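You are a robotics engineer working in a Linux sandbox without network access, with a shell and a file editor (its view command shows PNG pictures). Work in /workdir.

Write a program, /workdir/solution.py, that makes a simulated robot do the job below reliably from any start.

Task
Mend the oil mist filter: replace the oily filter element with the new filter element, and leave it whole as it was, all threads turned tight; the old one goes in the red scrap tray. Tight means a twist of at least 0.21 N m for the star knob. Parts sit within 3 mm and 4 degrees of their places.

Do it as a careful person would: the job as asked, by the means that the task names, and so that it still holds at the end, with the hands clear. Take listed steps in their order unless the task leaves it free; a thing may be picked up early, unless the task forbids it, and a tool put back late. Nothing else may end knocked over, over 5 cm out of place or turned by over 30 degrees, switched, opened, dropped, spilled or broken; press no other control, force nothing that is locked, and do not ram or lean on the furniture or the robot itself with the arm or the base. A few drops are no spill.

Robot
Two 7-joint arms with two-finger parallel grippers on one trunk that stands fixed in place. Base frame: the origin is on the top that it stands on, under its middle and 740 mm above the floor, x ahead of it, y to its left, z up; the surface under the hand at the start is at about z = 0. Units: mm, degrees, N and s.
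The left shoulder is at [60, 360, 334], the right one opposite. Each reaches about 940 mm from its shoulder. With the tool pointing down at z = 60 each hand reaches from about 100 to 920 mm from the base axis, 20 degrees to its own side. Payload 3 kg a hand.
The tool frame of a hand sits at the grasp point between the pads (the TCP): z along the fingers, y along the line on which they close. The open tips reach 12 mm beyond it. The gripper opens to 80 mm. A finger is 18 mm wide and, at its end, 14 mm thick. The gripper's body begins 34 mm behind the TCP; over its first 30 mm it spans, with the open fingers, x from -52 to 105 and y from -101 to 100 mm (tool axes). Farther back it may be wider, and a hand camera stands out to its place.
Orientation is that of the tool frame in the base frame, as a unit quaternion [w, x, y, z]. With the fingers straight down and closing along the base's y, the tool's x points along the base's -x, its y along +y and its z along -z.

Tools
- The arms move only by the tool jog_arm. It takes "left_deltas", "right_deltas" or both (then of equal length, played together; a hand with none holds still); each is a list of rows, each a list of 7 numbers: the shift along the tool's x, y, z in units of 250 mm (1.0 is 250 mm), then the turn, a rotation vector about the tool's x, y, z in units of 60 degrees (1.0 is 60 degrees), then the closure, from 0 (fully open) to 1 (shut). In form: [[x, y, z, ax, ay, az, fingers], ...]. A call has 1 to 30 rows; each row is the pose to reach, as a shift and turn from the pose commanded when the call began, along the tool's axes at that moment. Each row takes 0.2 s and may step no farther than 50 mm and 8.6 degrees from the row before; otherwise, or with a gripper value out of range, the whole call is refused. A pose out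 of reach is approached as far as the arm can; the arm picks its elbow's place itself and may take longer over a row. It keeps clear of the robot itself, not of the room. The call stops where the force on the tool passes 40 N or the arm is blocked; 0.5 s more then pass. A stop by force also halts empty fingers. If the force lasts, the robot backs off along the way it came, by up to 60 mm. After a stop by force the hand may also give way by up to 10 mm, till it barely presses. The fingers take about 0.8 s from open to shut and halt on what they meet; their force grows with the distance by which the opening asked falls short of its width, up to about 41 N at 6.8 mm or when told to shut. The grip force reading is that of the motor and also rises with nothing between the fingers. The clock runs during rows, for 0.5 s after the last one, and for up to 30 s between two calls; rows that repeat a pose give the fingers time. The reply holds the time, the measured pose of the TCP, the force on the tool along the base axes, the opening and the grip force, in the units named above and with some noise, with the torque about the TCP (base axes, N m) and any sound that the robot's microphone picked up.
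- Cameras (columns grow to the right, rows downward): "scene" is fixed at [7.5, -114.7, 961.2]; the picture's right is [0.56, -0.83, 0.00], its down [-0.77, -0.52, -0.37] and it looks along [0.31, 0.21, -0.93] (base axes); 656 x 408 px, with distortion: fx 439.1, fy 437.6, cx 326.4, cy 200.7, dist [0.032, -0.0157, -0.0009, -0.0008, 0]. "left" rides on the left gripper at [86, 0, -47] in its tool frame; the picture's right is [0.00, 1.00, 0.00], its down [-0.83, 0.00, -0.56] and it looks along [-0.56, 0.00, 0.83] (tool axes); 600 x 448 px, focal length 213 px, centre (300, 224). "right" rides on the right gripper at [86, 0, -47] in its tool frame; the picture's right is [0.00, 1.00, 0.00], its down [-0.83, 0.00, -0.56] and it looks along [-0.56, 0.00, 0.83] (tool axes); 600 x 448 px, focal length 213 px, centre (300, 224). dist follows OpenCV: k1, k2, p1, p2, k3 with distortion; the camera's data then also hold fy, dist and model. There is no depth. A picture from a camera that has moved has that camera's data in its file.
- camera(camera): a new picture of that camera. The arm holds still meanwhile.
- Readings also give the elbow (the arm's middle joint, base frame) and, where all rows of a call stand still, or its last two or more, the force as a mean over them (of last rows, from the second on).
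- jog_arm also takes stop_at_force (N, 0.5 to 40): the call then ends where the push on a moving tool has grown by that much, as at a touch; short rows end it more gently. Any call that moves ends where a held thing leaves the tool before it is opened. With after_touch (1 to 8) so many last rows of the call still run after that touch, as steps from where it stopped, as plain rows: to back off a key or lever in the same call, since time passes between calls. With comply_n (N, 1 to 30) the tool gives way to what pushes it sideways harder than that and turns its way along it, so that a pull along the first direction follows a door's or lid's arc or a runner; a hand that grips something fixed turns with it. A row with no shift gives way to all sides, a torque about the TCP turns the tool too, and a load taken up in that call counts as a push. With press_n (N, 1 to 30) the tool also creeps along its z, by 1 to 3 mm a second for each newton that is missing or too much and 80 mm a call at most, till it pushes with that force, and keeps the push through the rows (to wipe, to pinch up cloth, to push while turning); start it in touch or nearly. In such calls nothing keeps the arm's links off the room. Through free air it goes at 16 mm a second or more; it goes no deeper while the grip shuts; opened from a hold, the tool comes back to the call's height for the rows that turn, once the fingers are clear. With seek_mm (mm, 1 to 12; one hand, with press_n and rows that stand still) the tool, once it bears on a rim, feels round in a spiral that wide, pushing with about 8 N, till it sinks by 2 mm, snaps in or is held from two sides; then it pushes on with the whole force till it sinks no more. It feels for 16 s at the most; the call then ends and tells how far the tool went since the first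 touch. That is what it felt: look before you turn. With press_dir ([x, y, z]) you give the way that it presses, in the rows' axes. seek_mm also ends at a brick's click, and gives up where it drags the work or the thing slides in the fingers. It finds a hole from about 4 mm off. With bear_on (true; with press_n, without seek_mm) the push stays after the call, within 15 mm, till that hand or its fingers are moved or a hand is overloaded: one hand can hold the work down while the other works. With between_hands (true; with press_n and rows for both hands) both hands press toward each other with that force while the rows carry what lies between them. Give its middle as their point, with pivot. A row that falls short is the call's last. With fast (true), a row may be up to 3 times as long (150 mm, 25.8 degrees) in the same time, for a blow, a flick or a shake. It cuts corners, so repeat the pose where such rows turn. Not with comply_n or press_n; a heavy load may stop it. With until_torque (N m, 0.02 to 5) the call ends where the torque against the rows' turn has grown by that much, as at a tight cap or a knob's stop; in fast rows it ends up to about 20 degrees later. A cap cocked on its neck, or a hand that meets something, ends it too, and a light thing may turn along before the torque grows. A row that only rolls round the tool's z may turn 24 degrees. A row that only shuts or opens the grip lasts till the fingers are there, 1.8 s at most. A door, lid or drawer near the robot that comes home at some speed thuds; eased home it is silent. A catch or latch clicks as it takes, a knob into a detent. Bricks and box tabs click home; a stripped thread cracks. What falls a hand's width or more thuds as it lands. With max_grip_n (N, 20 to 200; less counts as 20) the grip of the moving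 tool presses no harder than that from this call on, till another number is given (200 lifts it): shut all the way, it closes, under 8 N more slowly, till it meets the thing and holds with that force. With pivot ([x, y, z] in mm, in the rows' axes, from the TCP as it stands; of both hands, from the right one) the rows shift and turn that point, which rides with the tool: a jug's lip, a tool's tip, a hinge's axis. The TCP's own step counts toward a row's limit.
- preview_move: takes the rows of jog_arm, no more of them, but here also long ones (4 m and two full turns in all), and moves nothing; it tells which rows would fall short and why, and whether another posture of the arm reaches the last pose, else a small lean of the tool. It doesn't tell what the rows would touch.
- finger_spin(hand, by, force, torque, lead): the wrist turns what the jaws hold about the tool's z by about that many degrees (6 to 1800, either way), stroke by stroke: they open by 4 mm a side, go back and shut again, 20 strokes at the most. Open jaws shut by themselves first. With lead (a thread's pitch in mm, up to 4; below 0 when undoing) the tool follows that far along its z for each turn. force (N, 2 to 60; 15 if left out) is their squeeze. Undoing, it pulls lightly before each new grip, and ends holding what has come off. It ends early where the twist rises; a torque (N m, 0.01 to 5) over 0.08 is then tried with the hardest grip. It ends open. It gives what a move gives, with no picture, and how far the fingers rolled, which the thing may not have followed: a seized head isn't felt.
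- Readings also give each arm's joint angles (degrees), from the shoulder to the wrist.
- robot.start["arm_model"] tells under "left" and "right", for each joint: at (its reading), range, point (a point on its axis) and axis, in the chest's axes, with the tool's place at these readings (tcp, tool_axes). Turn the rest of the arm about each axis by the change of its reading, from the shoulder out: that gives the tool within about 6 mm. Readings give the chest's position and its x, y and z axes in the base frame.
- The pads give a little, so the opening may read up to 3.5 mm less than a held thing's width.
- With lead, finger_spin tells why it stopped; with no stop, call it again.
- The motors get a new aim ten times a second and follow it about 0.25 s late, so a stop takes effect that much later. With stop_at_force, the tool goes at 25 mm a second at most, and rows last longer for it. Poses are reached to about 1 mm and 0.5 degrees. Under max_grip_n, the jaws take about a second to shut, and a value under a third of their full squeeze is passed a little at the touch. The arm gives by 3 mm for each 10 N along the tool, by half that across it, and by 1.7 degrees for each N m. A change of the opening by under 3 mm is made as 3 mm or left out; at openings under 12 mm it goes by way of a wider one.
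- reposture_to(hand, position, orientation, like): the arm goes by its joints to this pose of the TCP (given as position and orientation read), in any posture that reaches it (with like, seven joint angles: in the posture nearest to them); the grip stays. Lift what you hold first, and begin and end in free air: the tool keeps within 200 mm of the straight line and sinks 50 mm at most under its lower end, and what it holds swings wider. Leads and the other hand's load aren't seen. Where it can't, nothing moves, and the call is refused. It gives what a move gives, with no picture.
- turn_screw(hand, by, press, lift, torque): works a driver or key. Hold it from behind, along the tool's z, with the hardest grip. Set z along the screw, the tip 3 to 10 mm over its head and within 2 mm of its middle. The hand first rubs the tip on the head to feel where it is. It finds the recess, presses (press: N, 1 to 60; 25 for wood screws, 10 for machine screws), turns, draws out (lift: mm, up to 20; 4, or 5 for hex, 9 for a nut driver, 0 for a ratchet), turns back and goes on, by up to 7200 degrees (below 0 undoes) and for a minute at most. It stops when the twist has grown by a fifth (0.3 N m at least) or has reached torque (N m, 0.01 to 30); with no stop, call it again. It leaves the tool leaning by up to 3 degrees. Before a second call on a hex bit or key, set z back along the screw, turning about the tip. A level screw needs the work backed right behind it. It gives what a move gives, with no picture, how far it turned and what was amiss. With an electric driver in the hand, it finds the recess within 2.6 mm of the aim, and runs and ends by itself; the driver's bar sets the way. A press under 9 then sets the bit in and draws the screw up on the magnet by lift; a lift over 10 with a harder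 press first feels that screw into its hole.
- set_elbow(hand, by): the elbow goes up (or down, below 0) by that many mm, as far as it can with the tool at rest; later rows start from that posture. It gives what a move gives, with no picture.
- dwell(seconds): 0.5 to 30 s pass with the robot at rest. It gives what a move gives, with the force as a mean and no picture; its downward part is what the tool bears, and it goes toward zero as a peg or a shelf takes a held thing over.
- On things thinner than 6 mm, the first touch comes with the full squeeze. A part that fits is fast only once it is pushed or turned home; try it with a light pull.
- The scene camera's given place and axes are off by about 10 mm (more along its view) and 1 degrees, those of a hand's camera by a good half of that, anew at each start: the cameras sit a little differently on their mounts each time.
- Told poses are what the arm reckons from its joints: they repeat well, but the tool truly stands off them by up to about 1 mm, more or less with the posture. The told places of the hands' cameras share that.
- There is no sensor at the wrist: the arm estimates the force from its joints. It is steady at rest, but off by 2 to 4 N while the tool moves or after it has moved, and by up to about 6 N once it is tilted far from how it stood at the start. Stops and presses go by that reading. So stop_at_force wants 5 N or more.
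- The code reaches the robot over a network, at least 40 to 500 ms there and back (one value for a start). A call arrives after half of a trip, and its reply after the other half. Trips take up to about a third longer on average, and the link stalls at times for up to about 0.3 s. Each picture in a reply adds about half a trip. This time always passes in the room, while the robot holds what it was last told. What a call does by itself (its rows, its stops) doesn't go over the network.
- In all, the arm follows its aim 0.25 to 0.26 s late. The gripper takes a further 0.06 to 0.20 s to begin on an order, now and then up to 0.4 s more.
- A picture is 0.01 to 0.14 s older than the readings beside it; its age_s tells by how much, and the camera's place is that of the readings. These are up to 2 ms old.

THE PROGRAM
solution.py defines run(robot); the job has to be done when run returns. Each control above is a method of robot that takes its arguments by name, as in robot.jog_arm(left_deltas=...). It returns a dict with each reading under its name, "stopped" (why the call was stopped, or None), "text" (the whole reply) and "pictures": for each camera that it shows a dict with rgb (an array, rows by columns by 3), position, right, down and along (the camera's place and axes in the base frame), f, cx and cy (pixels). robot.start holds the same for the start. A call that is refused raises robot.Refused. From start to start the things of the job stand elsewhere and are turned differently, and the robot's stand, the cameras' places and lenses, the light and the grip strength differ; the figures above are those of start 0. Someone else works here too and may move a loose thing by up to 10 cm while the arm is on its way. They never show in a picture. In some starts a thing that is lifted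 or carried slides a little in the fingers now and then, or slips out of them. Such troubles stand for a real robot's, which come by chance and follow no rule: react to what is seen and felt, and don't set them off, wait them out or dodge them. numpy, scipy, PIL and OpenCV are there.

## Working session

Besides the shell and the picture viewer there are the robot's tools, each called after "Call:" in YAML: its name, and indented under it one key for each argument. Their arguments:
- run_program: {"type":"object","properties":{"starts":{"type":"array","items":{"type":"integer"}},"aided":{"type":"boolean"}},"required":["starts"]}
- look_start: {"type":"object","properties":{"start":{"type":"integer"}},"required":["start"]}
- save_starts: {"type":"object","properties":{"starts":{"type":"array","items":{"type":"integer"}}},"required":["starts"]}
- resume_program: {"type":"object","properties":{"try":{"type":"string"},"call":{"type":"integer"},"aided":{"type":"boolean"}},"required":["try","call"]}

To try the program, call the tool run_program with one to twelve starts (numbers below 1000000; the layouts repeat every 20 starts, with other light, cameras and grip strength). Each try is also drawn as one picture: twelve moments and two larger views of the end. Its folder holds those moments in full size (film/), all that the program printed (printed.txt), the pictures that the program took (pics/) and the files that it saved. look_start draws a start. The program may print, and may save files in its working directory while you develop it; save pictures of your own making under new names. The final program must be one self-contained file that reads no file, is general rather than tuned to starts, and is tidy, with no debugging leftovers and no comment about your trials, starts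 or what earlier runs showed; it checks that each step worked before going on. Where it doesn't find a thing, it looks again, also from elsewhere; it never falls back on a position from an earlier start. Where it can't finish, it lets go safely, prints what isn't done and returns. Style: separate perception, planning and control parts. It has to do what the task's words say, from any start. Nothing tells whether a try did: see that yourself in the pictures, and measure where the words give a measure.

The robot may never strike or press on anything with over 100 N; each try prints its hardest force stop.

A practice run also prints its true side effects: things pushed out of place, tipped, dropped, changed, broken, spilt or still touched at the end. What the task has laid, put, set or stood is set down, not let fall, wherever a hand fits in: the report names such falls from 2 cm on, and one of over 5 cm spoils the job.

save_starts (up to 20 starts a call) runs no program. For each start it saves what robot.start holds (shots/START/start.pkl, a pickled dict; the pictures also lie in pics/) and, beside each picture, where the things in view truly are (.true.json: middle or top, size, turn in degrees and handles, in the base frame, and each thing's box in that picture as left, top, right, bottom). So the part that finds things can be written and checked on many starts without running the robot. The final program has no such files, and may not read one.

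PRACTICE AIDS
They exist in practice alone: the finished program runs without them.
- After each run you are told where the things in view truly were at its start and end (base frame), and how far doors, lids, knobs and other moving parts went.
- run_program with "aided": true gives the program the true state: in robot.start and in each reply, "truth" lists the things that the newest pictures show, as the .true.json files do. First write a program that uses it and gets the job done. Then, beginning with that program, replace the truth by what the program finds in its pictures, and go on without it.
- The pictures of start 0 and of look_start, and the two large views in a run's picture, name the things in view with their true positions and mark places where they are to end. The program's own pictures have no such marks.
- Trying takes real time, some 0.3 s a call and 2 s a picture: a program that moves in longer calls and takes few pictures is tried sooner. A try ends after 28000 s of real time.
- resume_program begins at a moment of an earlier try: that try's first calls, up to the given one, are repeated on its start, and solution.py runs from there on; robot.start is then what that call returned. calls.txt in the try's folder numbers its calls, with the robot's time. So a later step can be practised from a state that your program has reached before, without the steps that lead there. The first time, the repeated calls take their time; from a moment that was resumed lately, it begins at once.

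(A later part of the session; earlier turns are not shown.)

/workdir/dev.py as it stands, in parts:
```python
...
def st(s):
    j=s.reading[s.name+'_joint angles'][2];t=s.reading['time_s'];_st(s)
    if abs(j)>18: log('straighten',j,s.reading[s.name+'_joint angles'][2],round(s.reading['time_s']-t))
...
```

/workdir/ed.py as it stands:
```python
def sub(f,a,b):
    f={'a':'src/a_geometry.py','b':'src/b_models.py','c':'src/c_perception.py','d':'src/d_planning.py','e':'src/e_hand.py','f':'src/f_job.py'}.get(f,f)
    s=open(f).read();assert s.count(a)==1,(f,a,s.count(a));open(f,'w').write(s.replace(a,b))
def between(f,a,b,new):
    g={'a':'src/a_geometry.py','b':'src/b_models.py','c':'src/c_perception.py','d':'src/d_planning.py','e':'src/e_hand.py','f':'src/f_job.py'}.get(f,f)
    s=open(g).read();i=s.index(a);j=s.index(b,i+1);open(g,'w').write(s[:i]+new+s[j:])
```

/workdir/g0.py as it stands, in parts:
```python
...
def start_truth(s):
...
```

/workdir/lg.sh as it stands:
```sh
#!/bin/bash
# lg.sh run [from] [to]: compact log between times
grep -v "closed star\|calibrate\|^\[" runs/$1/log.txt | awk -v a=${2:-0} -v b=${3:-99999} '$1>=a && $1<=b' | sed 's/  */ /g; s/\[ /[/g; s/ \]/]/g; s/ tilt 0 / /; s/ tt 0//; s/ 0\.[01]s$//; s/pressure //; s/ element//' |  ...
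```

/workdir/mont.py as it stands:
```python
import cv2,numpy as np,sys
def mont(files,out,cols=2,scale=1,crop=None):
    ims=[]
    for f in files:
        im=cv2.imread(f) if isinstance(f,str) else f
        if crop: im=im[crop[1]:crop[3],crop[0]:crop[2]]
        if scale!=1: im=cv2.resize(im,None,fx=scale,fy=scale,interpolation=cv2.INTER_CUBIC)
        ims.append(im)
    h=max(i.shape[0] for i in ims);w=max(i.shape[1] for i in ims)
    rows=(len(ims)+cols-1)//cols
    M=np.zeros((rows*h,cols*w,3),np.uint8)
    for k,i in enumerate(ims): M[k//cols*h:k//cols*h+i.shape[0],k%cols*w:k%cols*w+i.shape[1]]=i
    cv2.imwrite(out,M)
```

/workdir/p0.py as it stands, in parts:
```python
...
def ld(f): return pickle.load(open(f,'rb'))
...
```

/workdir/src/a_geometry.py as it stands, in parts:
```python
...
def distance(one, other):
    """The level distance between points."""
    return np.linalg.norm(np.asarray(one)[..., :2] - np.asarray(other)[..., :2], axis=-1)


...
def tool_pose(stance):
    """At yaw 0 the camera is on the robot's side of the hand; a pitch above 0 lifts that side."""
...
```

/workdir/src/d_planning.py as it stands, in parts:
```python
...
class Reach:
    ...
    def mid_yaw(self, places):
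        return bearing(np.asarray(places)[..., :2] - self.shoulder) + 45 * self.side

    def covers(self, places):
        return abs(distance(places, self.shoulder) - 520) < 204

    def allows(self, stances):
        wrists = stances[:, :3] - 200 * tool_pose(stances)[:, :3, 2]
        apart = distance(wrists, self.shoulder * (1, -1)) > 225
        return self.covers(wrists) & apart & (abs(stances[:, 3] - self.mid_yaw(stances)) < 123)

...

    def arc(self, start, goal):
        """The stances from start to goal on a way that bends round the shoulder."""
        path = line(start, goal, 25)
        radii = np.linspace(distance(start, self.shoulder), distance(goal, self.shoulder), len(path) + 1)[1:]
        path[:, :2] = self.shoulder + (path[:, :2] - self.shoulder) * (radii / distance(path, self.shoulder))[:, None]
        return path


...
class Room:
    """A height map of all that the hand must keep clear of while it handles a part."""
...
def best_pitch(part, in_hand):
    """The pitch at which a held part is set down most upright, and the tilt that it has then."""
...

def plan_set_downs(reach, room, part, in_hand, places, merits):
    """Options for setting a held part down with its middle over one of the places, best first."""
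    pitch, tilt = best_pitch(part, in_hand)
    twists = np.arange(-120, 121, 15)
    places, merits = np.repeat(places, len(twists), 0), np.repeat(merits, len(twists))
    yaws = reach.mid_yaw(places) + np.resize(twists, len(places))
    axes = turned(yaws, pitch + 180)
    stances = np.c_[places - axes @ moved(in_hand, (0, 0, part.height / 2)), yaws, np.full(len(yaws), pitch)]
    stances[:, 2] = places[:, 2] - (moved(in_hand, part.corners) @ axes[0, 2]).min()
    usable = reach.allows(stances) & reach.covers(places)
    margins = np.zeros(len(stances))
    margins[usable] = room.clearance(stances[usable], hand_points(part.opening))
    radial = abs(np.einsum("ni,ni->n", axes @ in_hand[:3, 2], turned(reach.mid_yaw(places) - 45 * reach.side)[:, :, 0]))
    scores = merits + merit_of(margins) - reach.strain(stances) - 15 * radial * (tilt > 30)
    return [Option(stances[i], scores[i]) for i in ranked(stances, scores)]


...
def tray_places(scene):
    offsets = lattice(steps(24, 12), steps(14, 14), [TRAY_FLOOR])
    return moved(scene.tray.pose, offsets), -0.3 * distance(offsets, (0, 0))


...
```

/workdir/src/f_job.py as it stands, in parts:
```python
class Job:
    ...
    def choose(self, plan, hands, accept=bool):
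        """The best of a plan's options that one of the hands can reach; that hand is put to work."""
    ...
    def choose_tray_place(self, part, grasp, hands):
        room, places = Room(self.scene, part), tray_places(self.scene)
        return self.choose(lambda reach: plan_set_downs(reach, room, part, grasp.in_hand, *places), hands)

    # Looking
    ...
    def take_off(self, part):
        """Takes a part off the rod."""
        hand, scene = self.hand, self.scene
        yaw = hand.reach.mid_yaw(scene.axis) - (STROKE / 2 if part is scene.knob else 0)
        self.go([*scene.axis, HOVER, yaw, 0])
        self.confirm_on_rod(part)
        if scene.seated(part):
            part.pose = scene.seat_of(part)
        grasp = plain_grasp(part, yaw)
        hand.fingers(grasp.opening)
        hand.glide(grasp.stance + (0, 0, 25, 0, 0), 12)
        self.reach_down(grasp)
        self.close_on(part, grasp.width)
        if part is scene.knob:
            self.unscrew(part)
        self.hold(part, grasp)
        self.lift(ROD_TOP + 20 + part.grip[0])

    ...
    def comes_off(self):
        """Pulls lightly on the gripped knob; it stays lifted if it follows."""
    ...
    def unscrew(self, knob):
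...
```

```bash
cd /workdir; cat src/c_perception.py
```

```text
# -------------------------------------------------------------------------------- perception

PRESENT = 0.32   # support that confirms a thing at the place where it is expected


def at_height(places, height):
    return np.concatenate([places, np.full(places.shape[:-1] + (1,), float(height))], -1)


def sample(image, pixels):
    flat = pixels.reshape(-1, pixels.shape[-2], 2).astype(np.float32)
    values = cv2.remap(image, flat, None, cv2.INTER_LINEAR, borderMode=cv2.BORDER_REPLICATE)
    return values.reshape(pixels.shape[:-1] + image.shape[2:])


def picture_pose(picture):
    axes = np.array([picture["right"], picture["down"], picture["along"]]).T
    return frame(picture["position"], Rotation.from_matrix(axes).as_matrix())


class Camera:
    """A hand camera, with its place in the tool frame as told and as calibrated."""

    def __init__(self, picture, tool):
        self.told = self.mount = inverse(tool) @ picture_pose(picture)
        self.focal, self.centre = picture["f"], np.array([picture["cx"], picture["cy"]])


class View:
    """A picture of a hand camera and the maps that are drawn from it."""

    def __init__(self, camera, picture, opening):
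        self.camera, self.opening = camera, opening
        self.tool = picture_pose(picture) @ inverse(camera.told)
        self.smooth = cv2.GaussianBlur(picture["rgb"].astype(np.float32), (0, 0), 0.9)

    @property
    def pose(self):
        return self.tool @ self.camera.mount

    def project(self, points):
        local = moved(inverse(self.pose), points)
        return self.camera.centre + self.camera.focal * local[..., :2] / np.maximum(local[..., 2:], 5)

    @cached_property
    def bands(self):
        """Brightness and two hues, scaled so that the grain is alike in light and shade."""
        red, green, blue = np.moveaxis(np.sqrt(self.smooth + 10), -1, 0)
        return np.dstack([(red + green + blue) / 3, 2.5 * (green - (red + blue) / 2), blue - red])

    @cached_property
    def grain(self):
        """The edge direction at each pixel as a vector of twice its angle, 1 long at a clear edge."""
        down, right = np.gradient(self.bands, axis=(0, 1))
        across, along, mixed = (right * right).sum(-1), (down * down).sum(-1), (right * down).sum(-1)
        return np.dstack([across - along, 2 * mixed]) / (across + along + 0.012)[..., None]

    @cached_property
    def rough_grain(self):
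        return cv2.GaussianBlur(self.grain, (0, 0), 1.2)

    @cached_property
    def hues(self):
        """Greenness and blueness, each as a difference from that of the table."""
        red, green, blue = np.moveaxis(np.log(self.smooth + 4), -1, 0)
        greenness, blueness = green - (red + blue) / 2, blue - red
        table = greenness > np.percentile(greenness, 60)
        return greenness - np.median(greenness[table]), blueness - np.median(blueness[table])

    @cached_property
    def foreign(self):
        """Near 1 where a pixel does not have the table's colour."""
        greenness, blueness = self.hues
        return np.clip(np.maximum((-greenness - 0.035) / 0.04, (abs(blueness) - 0.15) / 0.1), 0, 1)

    @cached_property
    def red(self):
        return np.clip((-self.hues[0] - 0.25) / 0.15, 0, 1)

    @cached_property
    def stray(self):
        """Near 1 where a pixel shows neither the table nor the tray."""
        return self.foreign * (1 - self.red)

    @cached_property
    def orange(self):
        return np.clip((-self.hues[1] - 0.3) / 0.2, 0, 1) * (1 - self.red)

    def open_sight(self, solids, margin=2):
        """1 at the pixels where neither the hand nor one of the solids is."""
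        mask = np.zeros(self.smooth.shape[:2], np.uint8)
        mask[4:-4, 4:-4] = 1
        hand = [moved(self.tool, lattice(*ranges)) for ranges in hand_boxes(self.opening)[:5]]
        for corners in [*hand, *solids]:
            cv2.fillConvexPoly(mask, cv2.convexHull(np.rint(self.project(corners)).astype(np.int32)), 0)
        return cv2.erode(mask, np.ones((2 * margin + 1,) * 2, np.uint8)).astype(np.float32)

    def sight_of(self, point, others):
        """The pixels at which nothing known stands between the camera and the point."""
        eye = self.pose[:3, 3]
        return self.open_sight([corners for corners in solids_of(others) if corners[:, 2].max() > point[2]
                                and np.linalg.norm(corners.mean(0) - eye) < np.linalg.norm(point - eye) + 20])


def solids_of(things):
    return [moved(thing.pose, corners) for thing in things for corners, _ in thing.solids]


def inside(pixels, hull, margin):
    side = np.roll(hull, -1, 0) - hull
    normal = np.c_[side[:, 1], -side[:, 0]] / (np.linalg.norm(side, axis=1, keepdims=True) + 1e-9)
    return (pixels @ normal.T - (hull * normal).sum(1)).max(-1) < margin


class Outline:
    """The points of a thing that should show as edges in a view, with their normals there."""

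    def __init__(self, view, thing, pose, sight, spacing=2.5):
        eye = moved(inverse(pose), view.pose[:3, 3])[2]
        nearest_first = sorted(thing.solids, key=lambda solid: (
            max(solid[0][:, 2].min() - eye, eye - solid[0][:, 2].max()), np.ptp(solid[0][:, 2])))
        hulls, rows = [], []
        for corners, weight in nearest_first:
            pixels = view.project(moved(pose, corners))
            ring = cv2.convexHull(pixels.astype(np.float32), returnPoints=False).ravel()
            hull, corners = pixels[ring], corners[ring]
            side = np.roll(hull, -1, 0) - hull
            length = np.linalg.norm(side, axis=1) + 1e-9
            ends = np.cumsum(length)
            along = np.arange(spacing / 2, ends[-1], max(spacing, ends[-1] / 300))
            k = np.searchsorted(ends, along)
            share = 1 - ((ends[k] - along) / length[k])[:, None]
            shown = np.full(len(k), weight > 0)
            for cover in hulls:
                shown &= ~inside(hull[k] + share * side[k], cover, 1.5)
            points = corners[k] + share * (np.roll(corners, -1, 0) - corners)[k]
            rows.append(np.c_[points, side[k, ::-1] * (1, -1) / length[k, None], np.full(len(k), weight)][shown])
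            if weight in (0, 1):
                hulls.append(hull)
        rows = np.vstack([np.zeros((1, 6)), *rows])
        self.view, self.points, self.normal = view, rows[:, :3], rows[:, 3:5]
        self.pixels = view.project(moved(pose, self.points))
        self.whole = rows[:, 5]
        self.weight = self.whole * sample(sight, self.pixels)

    def agreement(self, grain, pixels):
        """From -1 to 1: how well the picture's edges at the pixels run along the outline."""
        x, y = self.normal.T
        return (sample(grain, pixels) * np.c_[x * x - y * y, 2 * x * y]).sum(-1)

    def nearest_edges(self, reach, slack):
        """For each point the pixel of the best edge along its normal, and how clear that edge is.

        The outline as a whole may first slide by slack pixels to where it agrees best.
        """
        slid = self.pixels + lattice(steps(slack, 1), steps(slack, 1))[:, None]
        start = slid[(self.agreement(self.view.rough_grain, slid) @ self.weight).argmax()]
        offsets = steps(reach + 0.5, 0.5)
        pixels = start + offsets[:, None, None] * self.normal
        tangent = self.normal[:, ::-1] * (1, -1)
        step = sum(side * sample(self.view.bands, pixels + 0.7 * side * self.normal + along * tangent)
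                   for side in (-1, 1) for along in (-1.2, 0, 1.2)) / 3
        contrast = np.linalg.norm(step, axis=-1)
        before, peak, after, offsets = contrast[:-2], contrast[1:-1], contrast[2:], offsets[1:-1]
        peaks = np.where((peak >= before) & (peak > after), peak, 0)
        best = (peaks * np.exp(-0.5 * (offsets[:, None] / reach) ** 2)).argmax(0), np.arange(len(self.points))
        fine = 0.25 * (after - before)[best] / np.maximum((2 * peak - before - after)[best], 1e-6)
        offset = offsets[best[0]] + np.clip(fine, -0.25, 0.25)
        return start + offset[:, None] * self.normal, np.clip((peaks[best] - 0.1) / 0.2, 0, 1)


@dataclass
class Fit:
    pose: np.ndarray
    support: float    # mean agreement of the outline with the pictures: about 0 by chance
    evidence: float   # the agreement beyond a doubtful one, summed over the outline


def refine(views, thing, start, spread, others=(), basis=np.eye(3), mount_spread=(0,) * 6, slacks=()):
    """Fits a pose to the edges in the views, and with mount_spread their camera's mount too.

    The spreads tell how far each shift and turn may be off, for the thing along the basis axes.
    """
    camera, first_mount = views[0].camera, views[0].camera.mount
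    pivot = frame(moved(start, (0, 0, thing.height / 2)), basis)
    spread = np.array([*spread, *mount_spread], float)
    free = np.eye(12)[spread > 0]
    firmness = spread[spread > 0] ** -2

    def placed(state):
        change = state @ free
        camera.mount = first_mount @ nudge(change[6:])
        return pivot @ nudge(change[:6]) @ inverse(pivot) @ start

    def outlines_at(state):
        pose = placed(state)
        return [Outline(view, thing, pose, view.sight_of(pivot[:3, 3], others)) for view in views]

    def across(outlines, state):
        pose = placed(state)
        return np.concatenate([(o.view.project(moved(pose, o.points)) * o.normal).sum(1) for o in outlines])

    state = np.zeros(len(free))
    for reach, slack in [*((5, slack) for slack in slacks), (3, 0), (2.5, 0), (2, 0), (1.5, 0)]:
        outlines = outlines_at(state)
        edges = [outline.nearest_edges(reach, slack) for outline in outlines]
        trust = np.concatenate([o.weight * clear for o, (_, clear) in zip(outlines, edges)])
        now = across(outlines, state)
        miss = np.concatenate([(o.normal * pixels).sum(1) for o, (pixels, _) in zip(outlines, edges)]) - now
        slope = np.stack([across(outlines, state + small) - now for small in 0.02 * np.eye(len(state))], 1) / 0.02
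        step = np.zeros(len(state))
        for scale in reach * np.array([4, 1, 0.5, 0.3, 0.3, 0.3]):
            weight = trust / (1 + ((miss - slope @ step) / scale) ** 2)
            step = np.linalg.solve(slope.T @ (slope * weight[:, None]) + np.diag(firmness),
                                   slope.T @ (weight * miss) - firmness * state)
        state += step
    outlines = outlines_at(state)
    agreed = sum(o.agreement(o.view.grain, o.pixels) @ o.weight for o in outlines)
    length = sum(o.weight.sum() for o in outlines)
    if thing.orange:
        tinted = sum(sample(o.view.orange, o.pixels - 2 * o.normal) @ o.weight for o in outlines)
        agreed *= min(2 * tinted / (length + 1), 1)
    return Fit(placed(state), agreed / (length + 10), agreed - 0.3 * length)


def locate(views, thing, poses, shifts, spread, others=(), basis=np.eye(3), keep=1):
    """Tries each pose at each shift along the basis axes and refines the best few."""
    shifts = shifts @ basis.T
    middle = (0, 0, thing.height / 2)
    sights = [view.sight_of(moved(poses[0], middle), others) for view in views]
    ranked = []
    for pose in poses:
        score, centre = 0, moved(pose, middle)
        for view, sight in zip(views, sights):
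            outline = Outline(view, thing, pose, sight, spacing=4)
            pixels = outline.pixels + (view.project(centre + shifts) - view.project(centre))[:, None]
            score += (sample(sight, pixels) * (outline.agreement(view.rough_grain, pixels) - 0.2)) @ outline.whole
        ranked.append((score.max(), frame(shifts[score.argmax()]) @ pose))
    kept = []
    for _, pose in sorted(ranked, key=lambda entry: -entry[0]):
        if all(pose[:3, 2] @ other[:3, 2] < 0.95 for other in kept):
            kept.append(pose)
    return best_of(refine(views, thing, pose, spread, others, basis) for pose in kept[:keep])


def best_of(fits):
    return max(fits, key=lambda fit: fit.evidence, default=Fit(None, 0, 0))


def table_maps(views, colour, known, heights):
    """For each table cell at each height the least of a colour in the views that see it, else -1."""
    points = np.stack([at_height(TABLE, height) for height in heights])
    least = np.full(points.shape[:-1], 2.0)
    for view in views:
        shown = np.where(view.open_sight(solids_of(known)) > 0, getattr(view, colour), 2)
        least = np.minimum(least, sample(shown.astype(np.float32), view.project(points)))
    return np.where(least > 1, -1, least)


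def blobs(views, colour, known, thing, count, free=True):
    """The places where a patch of a colour and of about a thing's size stands out most."""
    marks = table_maps(views, colour, known, [12, min(thing.height - 2, 74)]).clip(0) * free
    core, halo = (ndimage.gaussian_filter(marks, share * thing.radius / CELL, axes=(1, 2)) for share in (0.6, 1.5))
    score = (core - 1.3 * halo).max(0)
    peaks = (score == ndimage.maximum_filter(score, int(2 * thing.radius / CELL))) & (score > 0.04)
    return at_height(TABLE[peaks][np.argsort(-score[peaks])][:count], 0)


def level_shifts(reach, step):
    return lattice(steps(reach, step), steps(reach, step), [0])


def find_filter(views):
    """Finds the whole filter with a camera that is not yet calibrated, so at a free height."""
    model = whole_filter()
    return best_of(locate(views, model, [model.resting(place, yaw) for yaw in range(0, 360, 10)],
                          lattice(steps(24, 3), steps(24, 3), steps(16, 8)), (5, 5, 5, 0, 0, 5))
                   for place in blobs(views, "stray", [], model, 4))


def calibrate(views, pose):
    """Fits the mount of the views' camera and the pose of the whole filter together."""
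    return refine(views, whole_filter(), frame((*pose[:2, 3], 0), pose[:3, :3]), (10, 10, 0, 0, 0, 5),
                  mount_spread=(6, 6, 8, 1, 1, 1), slacks=(20, 6))


def find_tray(views, scene):
    tray, others = scene.tray, scene.besides(scene.tray)
    return best_of(locate(views, tray, [tray.resting(place, yaw) for yaw in range(0, 180, 6)],
                          level_shifts(27, 3), (5, 5, 0, 0, 0, 5), others)
                   for place in blobs(views, "red", [], tray, 2))


def find_standing(views, scene, part):
    others = scene.besides(part)
    return best_of(locate(views, part, [frame(place)], level_shifts(24, 3), (5, 5, 0, 0, 0, 0), others)
                   for place in blobs(views, "stray", others, part, 10, scene.workplace))


def find_anyhow(views, scene, part, hints=()):
    """Looks for a part at the hinted places, where something stray lies, and on the filter.

    Only where it is not seen at rest on a level top is it taken to lean on something.
    """
    others = scene.besides(part, scene.tray)
    stack = [other for other in others if other is scene.base or scene.on_rod(other)]
    places = [*hints, *map(scene.grounded, blobs(views, "stray", others, part, 6, scene.workplace)),
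              (*scene.axis, max(other.at(other.height)[2] for other in stack)),
              *moved(scene.base.pose, lattice((-25, 25), (-45, 45), [PLATE_TOP]))]

    def search(tilts, spread):
        return [locate(views, part, part.rests(place, tilts), level_shifts(27, 3), spread, others, keep=6)
                for place in places]

    fit = best_of([track_on_rod(views, scene, part), *search(part.tilts, (3, 3, 0, 0, 0, 10))])
    if fit.support < part.clear:
        spread = (3, 3, 1.5, 4, 4, 10)
        cocked = locate(views, part, part.rests((*scene.axis, part.seat), (0, 12)),
                        lattice(steps(9, 3), steps(9, 3), range(0, 22, 3)), spread, keep=3)
        fit = best_of([fit, cocked, *search(range(0, 181, 15), spread)])
    if part.reversible and fit.pose is not None and fit.pose[2, 2] < 0:
        fit.pose = fit.pose @ frame((0, 0, part.height), turned(0, 180))
    return fit


def track(views, scene, thing):
    """Measures the place of a thing that should rest about where it is believed to be."""
    spread = (3, 3, 0, 0, 0, 3 if thing is scene.tray else 0)
    return locate(views, thing, [thing.pose], level_shifts(12, 1.5), spread, scene.besides(thing, scene.tray))


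def track_on_rod(views, scene, part):
    return locate(views, part, [scene.seat_of(part)], lattice([0], [0], np.arange(-3, 24, 1.5)), (0.7, 0.7, 3, 0, 0, 0))


def track_in_hand(view, part, in_hand):
    """Measures how far a held part has slid along the fingers."""
    return locate([view], part, [view.tool @ in_hand], lattice([0], [0], range(-3, 17)), (0.3, 0.3, 3, 0, 0.5, 0),
                  basis=view.tool[:3, :3])


def carve_surroundings(views, scene):
    """Heights of all that is not part of the job: space is free where a view sees the table through it."""
    heights = np.arange(0, 290, 10.0)
    maps = table_maps(views, "foreign", scene.besides(), heights)
    taken = ndimage.binary_opening(ndimage.binary_fill_holes(ndimage.binary_closing(maps[0] > 0.5, iterations=2)))
    tops = (((maps > 0.3) | (maps < 0)) * heights[:, None, None]).max(0) + 10
    return taken * ndimage.grey_closing(tops, 5)
```

```bash
cd /workdir; ./lg.sh 028_start5 | tail -40; cat dev.py dev2.py; cat g0.py p0.py
```

```text
302 choose right [309.9 40.2 19. 133. 0.] 56
313 feel 7.0 True [310.4 40.2 18.5] [1.6, 0.7, 1.8]
319 #20 track star knob sup 0.55 ev 16 [310.9 40.1 13.] err [-0.1 0.1 0.]
323 #21 track_on_rod dome sup 0.76 ev 78 [310.5 -99.9 71.8] err [0.5 0.1 -0.2]
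330 feel 100.0 False [310.2 -99.7 100.2] [1.1, 0.5, 0.6]
332 closed dome 57.8 [310.1 -99.7 100.2] 18.7
335 DROP dome lift [310.1 -100.1 138.6]
344 straighten 19.8 10.5 1
355 straighten -22.1 -10.1 1
355 #24 track_on_rod dome sup 0.29 ev -2 [310.8 -100.3 74.] err [-1.2 -0.3 -11.] tt 11
355 #24 find_anyhow dome sup 0.84 ev 212 [312.8 -99.9 84.9] tilt 11 err [0.8 0.1 -0.1] tt 11 31.4s
355 choose right [191.5 19.6 70. 161.1 -11.] 54
355 choose right [317.3 -99.8 116.5 1.5 0.] -34 58.5438055020889 False
394 straighten 20.7 9.8 1
396 #25 track dome sup 0.79 ev 71 [312.9 -99.9 84.9] tilt 11 err [0.9 0.1 -0.1] tt 11
400 #26 track dome sup 0.82 ev 82 [312.9 -99.9 84.9] tilt 11 err [0.9 0.1 -0.1] tt 11
408 feel 116.5 False [317.8 -99.2 116.5] [1.3, 0.7, -0.3]
410 closed dome 57.8 [317.8 -99.2 116.5] 17.6
412 choose right [191.5 19.6 70. 161.1 -11.] 54
426 feel 58.0 True [191.2 20. 69.9] [1.6, -0.7, 0.0]
459 straighten -31.1 -17.6 2
459 #29 track_on_rod dome sup 0.30 ev 4 [310.4 -100.5 68.7] err [120.4 -119.5 30.7]
459 #29 find_anyhow dome sup 0.86 ev 184 [190.8 19.6 38.] err [0.8 0.6 0.] 5.7s
471 #30 track_on_rod disc sup 0.62 ev 45 [309.7 -99.3 94.9] err [0.7 0.7 -0.1]
478 feel 107.0 False [310.3 -100.2 107.2] [0.8, -0.4, 0.0]
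482 closed disc 17.0 [310.3 -100.3 107.1] 31.0
486 DROP disc lift [309.5 -100. 153.2]
504 straighten -25.2 -12.7 1
504 #33 track_on_rod disc sup 0.75 ev 142 [310.2 -99.8 95.2] err [0.2 0.2 0.2]
504 #33 find_anyhow disc sup 0.75 ev 142 [310.2 -99.8 95.2] err [0.2 0.2 0.2] 4.6s
513 #34 track_on_rod disc sup 0.64 ev 48 [309.9 -99.7 94.6] err [-0.1 0.3 -0.4]
519 feel 107.0 False [309.7 -99.4 107.] [2.0, -0.3, -0.2]
523 closed disc 17.0 [309.6 -99.5 106.9] 31.0
526 choose right [389.9 -239.8 22. 20. 0.] 55
555 straighten -26.9 -17.1 1
555 #37 track_on_rod disc sup 0.08 ev -33 [310.1 -98.8 91.4] err [-127.9 156.2 81.4]
555 #37 find_anyhow disc sup 0.79 ev 119 [438.3 -255.7 10.] err [0.3 -0.7 0.] 4.6s
585 #40 track_on_rod disc sup 0.09 ev -30 [309.9 -99. 91.1] err [-128.1 156. 81.1]
585 #40 find_anyhow disc sup 0.77 ev 123 [437.9 -255.9 10.] err [-0.1 -0.9 0.] 4.2s
585 choose right None


# ---- DEV ONLY
import pickle, os, time, traceback, sys
np.set_printoptions(precision=1, suppress=True, linewidth=200)
NAMES={'star knob':'star knob','dome':'filter dome','pressure disc':'pressure disc','oily element':'oily filter element','new element':'new filter element','scrap tray':'red scrap tray'}
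LOG=open('log.txt','w');DEV=dict(n=0,truth={},job=None)
def log(*a): print(round(DEV['job'].hand.reading['time_s']) if DEV['job'] else 0,*a,file=LOG,flush=True)
def _look(self):
    r=dict(self.robot.camera(camera=self.name));DEV['n']+=1
    for t in r.get('truth',[]):
        if 'centre' in t: DEV['truth'][t['name']]=t
    r['arm']=self.reading;r['hand']=self.name;r['mount']=self.camera.mount;r['told']=self.camera.told
    st=[f.name for f in traceback.extract_stack()[:-1] if f.name not in('<lambda>',)][-1]
    sc=DEV['job'].scene;r['poses']={t.name:t.pose for t in sc.besides()}
    pickle.dump(r,open(f"my_{DEV['n']:03d}_{st}.pkl",'wb'))
    return View(self.camera,r['pictures'][self.name],self.opening)
Hand.look=_look
def wrapfit(name,get):
    f=globals()[name]
    def g(*a,**k):
        t0=time.time();fit=f(*a,**k);th=get(a);s=''
        if fit.pose is not None:
            mid=moved(fit.pose,(0,0,th.height/2));t=DEV['truth'].get(NAMES.get(th.name))
            s=f'{mid} tilt {np.degrees(np.arccos(np.clip(fit.pose[2,2],-1,1))):.0f}'+(f" err {mid-t['centre']} tt {t['tilt']}" if t else '')
        log(f"#{DEV['n']}",name,th.name,f'sup {fit.support:.2f} ev {fit.evidence:.0f}',s,f'{time.time()-t0:.1f}s');return fit
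    globals()[name]=g
for n_ in ('find_standing','find_anyhow','track','track_on_rod'): wrapfit(n_,lambda a:a[2])
wrapfit('track_in_hand',lambda a:a[1]);wrapfit('find_tray',lambda a:a[1].tray);wrapfit('find_filter',lambda a:whole_filter());wrapfit('calibrate',lambda a:whole_filter())
def wrapm(cls,name,post):
    f=getattr(cls,name)
    def g(self,*a,**k):
        r=f(self,*a,**k);post(self,a,k,r);return r
    setattr(cls,name,g)
wrapm(Hand,'feel_down',lambda s,a,k,r:log('feel',round(a[0],1),r,s.position,s.reading[s.name+'_ft_force']))
wrapm(Hand,'_note',lambda s,a,k,r:r or 'by as much as' in str(s.reading['stopped']) or log('  stop',s.name,str(s.reading['stopped'])[:90],s.position,'goal',a[1],s.reading[s.name+'_moment'],[l[40:170] for l in s.reading['text'].split('\n') if 'out of reach' in l]))
wrapm(Job,'choose',lambda s,a,k,r:log('choose',s.hand.name,*( (r.stance,round(r.score),r.width,r.plain) if isinstance(r,Grasp) else (r.stance,round(r.score)) if r else (r,))))
wrapm(Job,'close_on',lambda s,a,k,r:log('closed',a[0].name,s.hand.opening,s.hand.position,s.hand.reading[s.hand.name+'_finger_force']))
wrapm(Hand,'turn',lambda s,a,k,r:a[0]<0 and s.closure==1 and LOG.write(f'[{a[0]:.0f} {s.twist:.2f}]'))
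wrapm(Job,'tighten',lambda s,a,k,r:(log('tighten',a,r),print('tighten',round(a[0],2),r)))
wrapm(Hand,'can_follow',lambda s,a,k,r:r or log('  cannot',a[0][-1]))
_st=Hand.straighten
def st(s):
    j=s.reading[s.name+'_joint angles'][2];t=s.reading['time_s'];_st(s)
    if abs(j)>18: log('straighten',j,s.reading[s.name+'_joint angles'][2],round(s.reading['time_s']-t))
Hand.straighten=st
wrapm(Job,'prepare',lambda s,a,k,r:np.save('surr.npy',s.scene.surroundings))
_init=Job.__init__
def _i(s,r): _init(s,r);DEV['job']=s
Job.__init__=_i
_run=run
def run(robot):
    t0=time.process_time()
    try: _run(robot)
    except Exception: print(traceback.format_exc()[-900:])
    print('cpu',round(time.process_time()-t0))

# ---- DEV ONLY: deliberate drops
import random
_follow=Hand.follow;DROPS=dict(n=0,done=set(),rng=None)
def follow(self,path,**o):
    job=DEV['job']
    if DROPS['rng'] is None: DROPS['rng']=random.Random(int(self.robot.start['pictures']['scene']['rgb'].astype(int).sum()))
    rng=DROPS['rng']
    if job and job.held and self.held_width and not o:
        caller=[f.name for f in traceback.extract_stack()[:-1]]
        kind='lift' if 'lift' in caller else 'go' if 'go' in caller and len(path)>4 else None
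        key=(job.held.name,len(job.to_do),kind)
        if kind and key not in DROPS['done']:
            DROPS['done'].add(key)
            if rng.random()<(P_LIFT if kind=='lift' else P_GO):
                k=min(len(path),rng.choice([4,4,5])) if kind=='lift' else rng.randint(2,len(path))
                _follow(self,path[:k]);name=job.held.name
                self.held_width=None;self.fingers(80);log('DROP',name,kind,self.position);print('DROP',name,kind,self.position.round())
                raise Mishap('x')
    return _follow(self,path,**o)
Hand.follow=follow
P_LIFT,P_GO=0.45,0.12
from lib0 import *
def load(run,n): return pickle.load(open(f'runs/{run}/my_{n}.pkl','rb'))
def proj(pic,P):
    A=np.array([pic['right'],pic['down'],pic['along']]);c=(P-pic['position'])@A.T
    return np.stack([pic['cx']+pic['f']*c[...,0]/c[...,2],pic['cy']+pic['f']*c[...,1]/c[...,2]],-1)
def ortho(pic,x0,x1,y0,y1,z,res):
    X,Y=np.meshgrid(np.arange(x1,x0,-res),np.arange(y1,y0,-res),indexing='ij')
    uv=proj(pic,np.stack([X,Y,X*0+z],-1)).astype(np.float32)
    return cv2.remap(pic['rgb'][...,::-1].copy(),uv[...,0],uv[...,1],cv2.INTER_CUBIC)
RUNS={0:'008_start0',1:'008_start1',**{s:f'009_start{s}' for s in (2,3,4,5,6,7,8,13,14,16,18,19)}}
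def T(r,n):
    for t in truth(r):
        if t['name']==n: return t
def start_truth(s):
    out={}
    for cam in ('scene','left','right'):
        for t in json.load(open(f'shots/{s%20}/pics/000_{cam}.true.json'))['things']: out[t['name']]=t
    if s in RUNS:
        for n in ('s0','s1','s2'):
            for t in truth(load(RUNS[s],n)): out.setdefault(t['name'],t)
    if 'red scrap tray' not in out and 'tray' in out: out['red scrap tray']=dict(centre=out['tray']['top'],yaw=out['tray']['yaw'])
    return out
import glob,os,pickle,time,json,sys
exec(''.join(open(f).read() for f in sorted(glob.glob('src/[a-c]_*.py'))))
from mont import mont
from g0 import start_truth
np.set_printoptions(precision=1,suppress=True,linewidth=220)
def files(run,pat=''): return sorted(glob.glob(f'runs/{run}/my_*{pat}*.pkl'))
def ld(f): return pickle.load(open(f,'rb'))
def pose_of(a,h):
    w,x,y,z=a[h+'_orientation'];return frame(a[h+'_position'],Rotation.from_quat([x,y,z,w]).as_matrix())
def camera(run,h='right'):
    st=ld(f'shots/{int(run.split("start")[1])%20}/start.pkl');return Camera(st['pictures'][h],pose_of(st,h))
def V(cam,f):
    r=ld(f);v=View(cam,r['pictures'][r['hand']],r['arm'][r['hand']+'_width']);v.r=r;v.f=f;return v
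def T(v,n):
    for t in v.r['truth']:
        if t['name']==n and 'centre' in t: return t
def show(v,thing,pose,others=(),half=70,sc=2):
    im=(255*(v.r['pictures'][v.r['hand']]['rgb'][...,::-1]/255.)**0.7).astype(np.uint8)
    mid=moved(pose,(0,0,thing.height/2));c=np.clip(v.project(mid).astype(int),half,[600-half,448-half])-half
    im=cv2.resize(im[c[1]:c[1]+2*half,c[0]:c[0]+2*half],None,fx=sc,fy=sc,interpolation=cv2.INTER_CUBIC)
    o=Outline(v,thing,pose,v.sight_of(mid,others));a=o.agreement(v.grain,o.pixels)
    for p,w,g in zip(o.pixels,o.weight,a):
        q=((p-c+0.5)*sc-0.5).round().astype(int)
        if w>0.2 and 0<=q.min() and q.max()<im.shape[0]: im[q[1],q[0]]=(0,255,255) if g>0.3 else (0,0,255)
    return im
R2=[os.path.basename(r) for r in sorted(glob.glob('runs/019_*')+glob.glob('runs/020_*'))]
R3=[os.path.basename(r) for r in sorted(glob.glob('runs/021_*'))]
```

```bash
cd /workdir; cat > q5.py <<'E'
exec(open('p0.py').read())
for s in range(20):
    t=start_truth(s);st=ld(f'shots/{s}/start.pkl')
    sh={n:np.add(st["arm_model"][n]["point"][0],st["chest position"])[:2] for n in('left','right')}
    tr=t.get('red scrap tray');ne=t.get('new filter element');f=t.get('star knob')
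    row=[s]
    for x in (tr,ne,f):
        if x and 'centre' in x: c=np.array(x['centre']);row+=[c[:2].round(),[int(distance(c,sh[n])) for n in sh]]
        else: row+=[None]
    print(*row,tr and tr.get('yaw'),sh['right'])
E
python q5.py; for s in 13 1; do grep -n "stop" runs/028_start$s/log.txt | cut -c1-260; done
```

```text
0 [ 291. -182.] [589, 291] [329. 192.] [317, 614] [260.   0.] [411, 411] -116.0 [  60. -360.]
1 [ 254. -282.] [670, 209] [197. 122.] [274, 501] [ 260. -100.] [501, 328] -95.0 [  60.1 -360.1]
2 [ 385. -138.] [594, 393] [405. 126.] [416, 595] [310.  50.] [398, 479] -68.0 [  60.2 -359.8]
3 [ 296. -231.] [636, 268] [307. 195.] [297, 607] [260.   0.] [411, 411] -109.0 [  60.1 -359.9]
4 [ 289. -189.] [594, 285] [281. 253.] [245, 651] [310.   0.] [438, 438] -127.0 [  60.2 -360. ]
5 [ 252. -298.] [685, 201] [ 171. -122.] [494, 262] [ 310. -100.] [523, 360] -80.0 [  60. -360.]
6 [149. -49.] [418, 323] [164. 195.] [195, 564] [260. 100.] [328, 501] -62.0 [  60. -360.]
7 [ 306. -141.] [558, 329] [421. 133.] [426, 611] [310.  50.] [398, 480] -106.0 [  59.9 -360. ]
8 [ 240. -254.] [639, 208] [352.  80.] [404, 528] [260. -50.] [456, 368] -106.0 [  60. -360.]
9 [225. -61.] [452, 341] [178. 112.] [274, 486] [310. 100.] [360, 523] -96.0 [  59.9 -360. ]
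10 [ 273. -182.] [582, 277] [311. 206.] [294, 619] [310.  50.] [398, 480] -71.0 [  60. -360.]
11 [ 354. -164.] [600, 353] None [310.  50.] [398, 480] -116.0 [  60.1 -359.9]
12 None [279. 225.] [257, 624] [310.   0.] [438, 438] None [  60.  -360.1]
13 [ 272. -139.] [542, 306] [152. 116.] [260, 484] [260. 100.] [328, 501] -85.0 [  60.  -359.9]
14 [ 196. -245.] [619, 178] [130.  67.] [301, 432] [260. -50.] [456, 368] -81.0 [  60.1 -360.1]
15 None [342. 266.] [297, 686] [310. 100.] [360, 523] None [  60.1 -360.2]
16 [ 220. -186.] [568, 236] [452. 185.] [429, 671] [310. -50.] [480, 398] -58.0 [  60.1 -360. ]
17 [ 230. -125.] [513, 290] [240. 143.] [281, 534] [310.  50.] [397, 480] -92.0 [  60.3 -360.2]
18 [  72. -161.] [521, 199] [230.  82.] [325, 473] [210. -50.] [436, 344] -89.0 [  60.1 -359.9]
19 [181. -93.] [468, 293] [220. 158.] [257, 542] [310.  50.] [398, 480] -68.0 [  60. -360.]
29:363   stop right stopped in row 2 (right hand): the force on the tool passed its limit at 40 N (the reading [261.6  99.7 134.4] goal [260.6  99.6 134.9 231.4   0. ] [-0.13, 0.04, -0.07] []
135:1109   stop right stopped in row 4 (right hand): the torque grew by the amount asked; the commanded pose is  [260.6  99.7 127.2] goal [260.5  99.6 127.5  -8.6   0. ] [0.22, 0.26, -0.41] []
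33:316   stop right stopped in row 5 (right hand): the force on the tool passed its limit at 40 N (the reading [259.8 -99.7 134.6] goal [ 259.4 -100.3  135.   217.5    0. ] [0.04, -0.08, 0.09] []
148:989   stop right stopped in row 8 (right hand): the force on the tool passed its limit at 40 N (the reading [259.4 -99.  135.1] goal [260.  -99.5 134.9 217.5   0. ] [0.04, -0.16, 0.02] []
169:1156   stop right stopped in row 5 (right hand): the torque grew by the amount asked; the commanded pose is  [ 259.9 -100.   128.2] goal [259.7 -99.9 128.  -22.5   0. ] [0.04, -0.27, -0.33] []
```

```bash
cd /workdir; ./lg.sh 028_start13 340 400; ./lg.sh 028_start1 300 340;  ./lg.sh 028_start1 940 1010; head -3 runs/028_start13/calls.txt; awk '$0 ~ / 3(5[0-9]|6[0-9])\.[0-9]/' runs/028_start13/calls.txt | cut -c1-300 | head -20; ls runs/028_start13 | grep -v my_
```

```text
352 #23 track_on_rod star knob sup 0.41 ev 13 [260.6 99.6 128.3] err [0.6 -0.4 0.3]
358 feel 134.3 False [260.2 99.7 134.4] [0.6, 0.8, -1.4]
363 stop right stopped in row 2 (right hand): the force on the tool passed its limit at 40 N (the reading [261.6 99.7 134.4] goal [260.6 99.6 134.9 231.4 0.] [-0.13, 0.04, -0.07] []
366 choose right [160.5 -20.4 19. 133.5 0.] 56
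380 feel 7.0 True [160. -19.7 18.7] [0.3, 1.0, -0.2]
387 #24 track star knob sup 0.56 ev 17 [161.5 -21.1 13.] err [0.5 -0.1 0.]
391 #25 track_on_rod dome sup 0.77 ev 80 [260.5 99.8 71.5] err [0.5 -0.2 -0.5]
398 feel 100.0 False [260.6 100. 99.7] [-0.1, 2.1, -1.6]
400 closed dome 58.0 [260.6 100. 99.9] 19.5
307 straighten 29.6 12.8 2
307 #23 track_on_rod star knob sup 0.50 ev 20 [259.4 -100.3 128.3] err [-0.6 -0.3 0.3]
312 feel 134.3 False [259.2 -100. 134.1] [-2.5, -0.7, -0.5]
316 stop right stopped in row 5 (right hand): the force on the tool passed its limit at 40 N (the reading [259.8 -99.7 134.6] goal [259.4 -100.3 135. 217.5 0.] [0.04, -0.08, 0.09] []
319 choose right [279.7 40.1 19. 121.2 0.] 57
330 feel 7.0 True [280.2 40.4 18.8] [-1.4, 0.3, 0.1]
336 #24 track star knob sup 0.59 ev 18 [280.8 40.6 13.] err [-0.2 0.6 0.]
339 #25 track_on_rod dome sup 0.73 ev 72 [259.8 -99.7 71.9] err [-0.2 0.3 -0.1]
944 DROP star knob go [259.7 -100.1 164.2]
954 straighten 20.5 11.3 1
964 straighten -29.3 -9.0 2
964 #75 track_on_rod star knob sup 0.63 ev 61 [259.7 -99.9 128.] err [-0.3 0.1 -1.]
964 #75 find_anyhow star knob sup 0.63 ev 61 [259.7 -99.9 128.] err [-0.3 0.1 -1.] 4.5s
979 straighten 35.1 14.1 2
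979 #76 track_on_rod star knob sup 0.45 ev 16 [260. -99.5 128.2] err [-0. 0.5 -0.8]
984 feel 134.2 False [259.9 -99.3 134.1] [1.4, -0.9, -1.5]
989 stop right stopped in row 8 (right hand): the force on the tool passed its limit at 40 N (the reading [259.4 -99. 135.1] goal [260. -99.5 134.9 217.5 0.] [0.04, -0.16, 0.02] []
992 choose right [279.7 40.1 19. 121.2 0.] 57
1001 feel 7.0 True [279.7 40.7 19.5] [0.7, 0.0, 0.8]
1007 #77 track star knob sup 0.57 ev 17 [280.8 39.6 13.] err [-0.2 -0.4 0.]
1007 choose right [280.8 39.6 19. 120. 0.] 26 31.5 True
1010 #78 track star knob sup 0.59 ev 18 [280.8 40. 13.] err [-0.2 -0. 0.]
1 1.3 s jog_arm
2 5.8 s jog_arm
3 7.1 s jog_arm
171 351.6 s jog_arm
172 351.9 s camera
173 353.9 s jog_arm
174 355.1 s jog_arm
175 358.1 s jog_arm
176 360.5 s jog_arm
177 361.8 s jog_arm
178 363.0 s jog_arm
179 364.5 s jog_arm
180 366.2 s jog_arm
181 366.6 s preview_move
calls.txt
film
film.png
log.txt
pics
printed.txt
solution.py
surr.npy
```

```bash
cd /workdir; for r in runs/02[2-8]_start{14,18,1,8}; do [ -f $r/log.txt ] && echo $r && grep -n "choose left\|cannot" $r/log.txt | head -6; done
```

```text
runs/024_start14
35:359   cannot [ 201.1 -245.    59.  -121.9    0. ]
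36:359   cannot [ 201.1 -245.    59.  -136.9    0. ]
37:359   cannot [ 199.1 -233.2   59.  -106.8    0. ]
38:359 choose left [ 214.9 -242.7   59.  -120.6    0. ]
42:375   cannot [ 201.1 -245.    59.  -121.9    0. ]
43:375   cannot [ 201.1 -245.    59.  -136.9    0. ]
runs/025_start14
36:393   cannot [ 200.8 -244.5   59.  -121.9    0. ]
37:393   cannot [ 200.8 -244.5   59.  -136.9    0. ]
38:393   cannot [ 200.8 -244.5   59.  -151.9    0. ]
39:393   cannot [ 198.7 -232.7   59.  -106.8    0. ]
40:393 choose left [ 214.6 -242.1   59.  -120.6    0. ] 22
44:410   cannot [ 200.8 -244.5   59.  -121.9    0. ]
runs/024_start18
35:393 choose left [  77.7 -161.2   59.  -118.1    0. ]
39:410 choose left [  77.7 -161.2   59.  -118.1    0. ]
44:425 choose left [ 231.2   81.5   55.  -105.     0. ] 43 True
52:472 choose left [ 389.9 -289.7   22.   -75.     0. ] 16.5 True
65:562 choose left [ 390.9 -289.7   22.   -78.     0. ]
68:578 choose left [ 394.2 -290.5   22.   -75.     0. ] 16.5 True
runs/026_start1
46:459 choose left [ 256.1 -282.3   59.  -118.     0. ] 26
52:491 choose left [ 256.1 -282.3   59.  -118.     0. ] 26
56:521 choose left [ 256.1 -282.3   59.  -118.     0. ] 26
139:1113   cannot [249.6  56.9  20.1 113.2  55. ]
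140:1113   cannot [249.6  56.9  20.1 113.2  50. ]
177:1380   cannot [248.2  58.8  20.1 115.9  55. ]
runs/028_start1
59:462 choose left [ 268.1 -269.    59.  -116.7    0. ] 20
67:500 choose left [ 268.1 -269.    59.  -116.7    0. ] 20
71:522 choose left [ 268.1 -269.    59.  -116.7    0. ] 20
runs/028_start8
49:424 choose left [ 261.1 -245.3   59.  -116.6    0. ] 20
56:455 choose left [ 261.1 -245.3   59.  -116.6    0. ] 20
60:478 choose left [ 261.1 -245.3   59.  -116.6    0. ] 20
65:494 choose left [352.5  80.2  55.  -15.    0. ] 25 43 True
73:537 choose left [361.5 190.4  22.  -75.    0. ] 26 16.5 True
82:575 choose left [ 381.5 -171.4   66.    -0.     0. ] 24 57.5 True
```

```bash
cd /workdir; cat runs/028_start13/printed.txt; grep -n "tray\|DROP" runs/028_start13/log.txt | cut -c1-200; ./lg.sh 028_start5 520 560; grep -c . runs/028_start5/calls.txt; cat runs/028_start5/printed.txt
```

```text
DROP star knob lift [260. 100. 160.]
The star knob: x.
DROP dome lift [260. 100. 139.]
The dome: x.
DROP oily element go [265.  58. 194.]
The oily element: x.
DROP new element lift [152. 116.  95.]
The new element: x.
tighten -0.08 True
cpu 51
5:93 #12 find_tray scrap tray sup 0.93 ev 312 [ 278.  -138.2   14. ] tilt 0 err [6.  0.8 0. ] tt 0 0.4s
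23:318 DROP star knob lift [260.3  99.6 159.6]
36:404 DROP dome lift [260.3  99.5 138.6]
56:517 DROP oily element go [265.1  57.6 193.5]
71:620 #42 track scrap tray sup 0.88 ev 58 [ 271.6 -143.    14. ] tilt 0 err [-0.4 -1.   0. ] tt 0 0.0s
72:623 #43 track scrap tray sup 0.78 ev 105 [ 272.5 -146.7   14. ] tilt 0 err [ 0.5 -4.7 -0. ] tt 0 0.0s
75:651 #46 find_tray scrap tray sup 0.94 ev 212 [ 272.9 -142.8   14. ] tilt 0 err [ 0.9 -0.8  0. ] tt 0 0.3s
78:673 #47 track scrap tray sup 0.86 ev 58 [ 271.1 -142.8   14. ] tilt 0 err [-0.9 -0.8  0. ] tt 0 0.0s
79:676 #48 track scrap tray sup 0.84 ev 119 [ 272.9 -142.8   14. ] tilt 0 err [ 0.9 -0.8  0. ] tt 0 0.0s
91:752 DROP new element lift [152.1 115.8  95.2]
523 closed disc 17.0 [309.6 -99.5 106.9] 31.0
526 choose right [389.9 -239.8 22. 20. 0.] 55
555 straighten -26.9 -17.1 1
555 #37 track_on_rod disc sup 0.08 ev -33 [310.1 -98.8 91.4] err [-127.9 156.2 81.4]
555 #37 find_anyhow disc sup 0.79 ev 119 [438.3 -255.7 10.] err [0.3 -0.7 0.] 4.6s
286
DROP dome lift [ 310. -100.  139.]
The dome: x.
DROP pressure disc lift [ 310. -100.  153.]
The pressure disc: x.
The pressure disc: it slipped out of the fingers.
Stopped: the scrap tray is out of reach. Not done: put the oily element in the scrap tray; fit the new element; fit the pressure disc; fit the dome; screw the star knob tight.
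cpu 62
```

```bash
cd /workdir; cat > /tmp/e.py <<'E'
from ed import *
between('d','    def allows(self','    def arc(self','''    def apart(self, stances):
        return distance(wrists_of(stances), self.shoulder * (1, -1))

    def allows(self, stances):
        twist = stances[:, 3] - self.mid_yaw(stances)
        return self.covers(wrists_of(stances)) & (self.apart(stances) > 188) & (abs(twist) < 123)

    def strain(self, stances):
        """A cost for a wrist that is twisted, leans toward its shoulder or is near the other one."""
        twist = stances[:, 3] - self.mid_yaw(stances)
        inward = np.sin(np.radians(stances[:, 4])) * -np.cos(np.radians(twist + 45 * self.side))
        return 0.02 * abs(twist) + 30 * inward.clip(0) + 0.3 * (230 - self.apart(stances)).clip(0)

''')
sub('d','''@dataclass
class Reach:''','''def wrists_of(stances):
    return stances[:, :3] - 200 * tool_pose(stances)[:, :3, 2]


@dataclass
class Reach:''')
sub('d','''def plan_set_downs(reach, room, part, in_hand, places, merits):
    """Options for setting a held part down with its middle over one of the places, best first."""
    pitch, tilt = best_pitch(part, in_hand)
''','''def plan_set_downs(reach, room, part, in_hand, places, merits, lean=0):
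    """Options for setting a held part down with its middle over one of the places, best first."""
    pitch, tilt = np.add(best_pitch(part, in_hand), (lean, 0))
''')
sub('d','usable = reach.allows(stances) & reach.covers(places)','usable = reach.allows(stances) & (reach.covers(places) | (lean != 0))')
sub('f','''        room, places = Room(self.scene, part), tray_places(self.scene)
        return self.choose(lambda reach: plan_set_downs(reach, room, part, grasp.in_hand, *places), hands)
''','''        """A place in the tray; where an upright hand does not get there, a leaning one may."""
        room, places = Room(self.scene, part), tray_places(self.scene)
        choices = (self.choose(lambda reach: plan_set_downs(reach, room, part, grasp.in_hand, *places, lean), hands)
                   for lean in (0, 25, -25))
        return next(filter(None, choices), None)
''')
sub('f','''        if part is scene.knob:
            self.unscrew(part)''','''        if part is scene.knob and not self.comes_off():
            self.unscrew(part)''')
E
cat ed.py; PYTHONPATH=. python /tmp/e.py; sed -n 1,50p src/d_planning.py; cat build.sh
```

```text
def sub(f,a,b):
    f={'a':'src/a_geometry.py','b':'src/b_models.py','c':'src/c_perception.py','d':'src/d_planning.py','e':'src/e_hand.py','f':'src/f_job.py'}.get(f,f)
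    s=open(f).read();assert s.count(a)==1,(f,a,s.count(a));open(f,'w').write(s.replace(a,b))
def between(f,a,b,new):
    g={'a':'src/a_geometry.py','b':'src/b_models.py','c':'src/c_perception.py','d':'src/d_planning.py','e':'src/e_hand.py','f':'src/f_job.py'}.get(f,f)
    s=open(g).read();i=s.index(a);j=s.index(b,i+1);open(g,'w').write(s[:i]+new+s[j:])


# ---------------------------------------------------------------------------------- planning

HOVER = 165.0               # height of the grasp point for looking down and for travel
MARGINS = (2, 8, 16, 26)    # clearances of the hand that plans are ranked by
PITCHES = np.arange(-45, 66, 5.0)


def wrists_of(stances):
    return stances[:, :3] - 200 * tool_pose(stances)[:, :3, 2]


@dataclass
class Reach:
    """Where an arm works well: in a ring round its shoulder, off the other one, and within its wrist's range."""
    shoulder: np.ndarray
    side: int

    def mid_yaw(self, places):
        return bearing(np.asarray(places)[..., :2] - self.shoulder) + 45 * self.side

    def covers(self, places):
        return abs(distance(places, self.shoulder) - 520) < 204

    def apart(self, stances):
        return distance(wrists_of(stances), self.shoulder * (1, -1))

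    def allows(self, stances):
        twist = stances[:, 3] - self.mid_yaw(stances)
        return self.covers(wrists_of(stances)) & (self.apart(stances) > 188) & (abs(twist) < 123)

    def strain(self, stances):
        """A cost for a wrist that is twisted, leans toward its shoulder or is near the other one."""
        twist = stances[:, 3] - self.mid_yaw(stances)
        inward = np.sin(np.radians(stances[:, 4])) * -np.cos(np.radians(twist + 45 * self.side))
        return 0.02 * abs(twist) + 30 * inward.clip(0) + 0.3 * (230 - self.apart(stances)).clip(0)

    def arc(self, start, goal):
        """The stances from start to goal on a way that bends round the shoulder."""
        path = line(start, goal, 25)
        radii = np.linspace(distance(start, self.shoulder), distance(goal, self.shoulder), len(path) + 1)[1:]
        path[:, :2] = self.shoulder + (path[:, :2] - self.shoulder) * (radii / distance(path, self.shoulder))[:, None]
        return path


def hand_points(*openings):
    """Points all over the outside of the hand, in the tool frame."""
    boxes = dict.fromkeys(ranges for opening in openings for ranges in hand_boxes(opening))
    points = []
#!/bin/bash
# ./build.sh [extra dev files]
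cat src/[a-f]_*.py "$@" > solution.py && python -c "import ast;ast.parse(open('solution.py').read())" && wc -l solution.py
```

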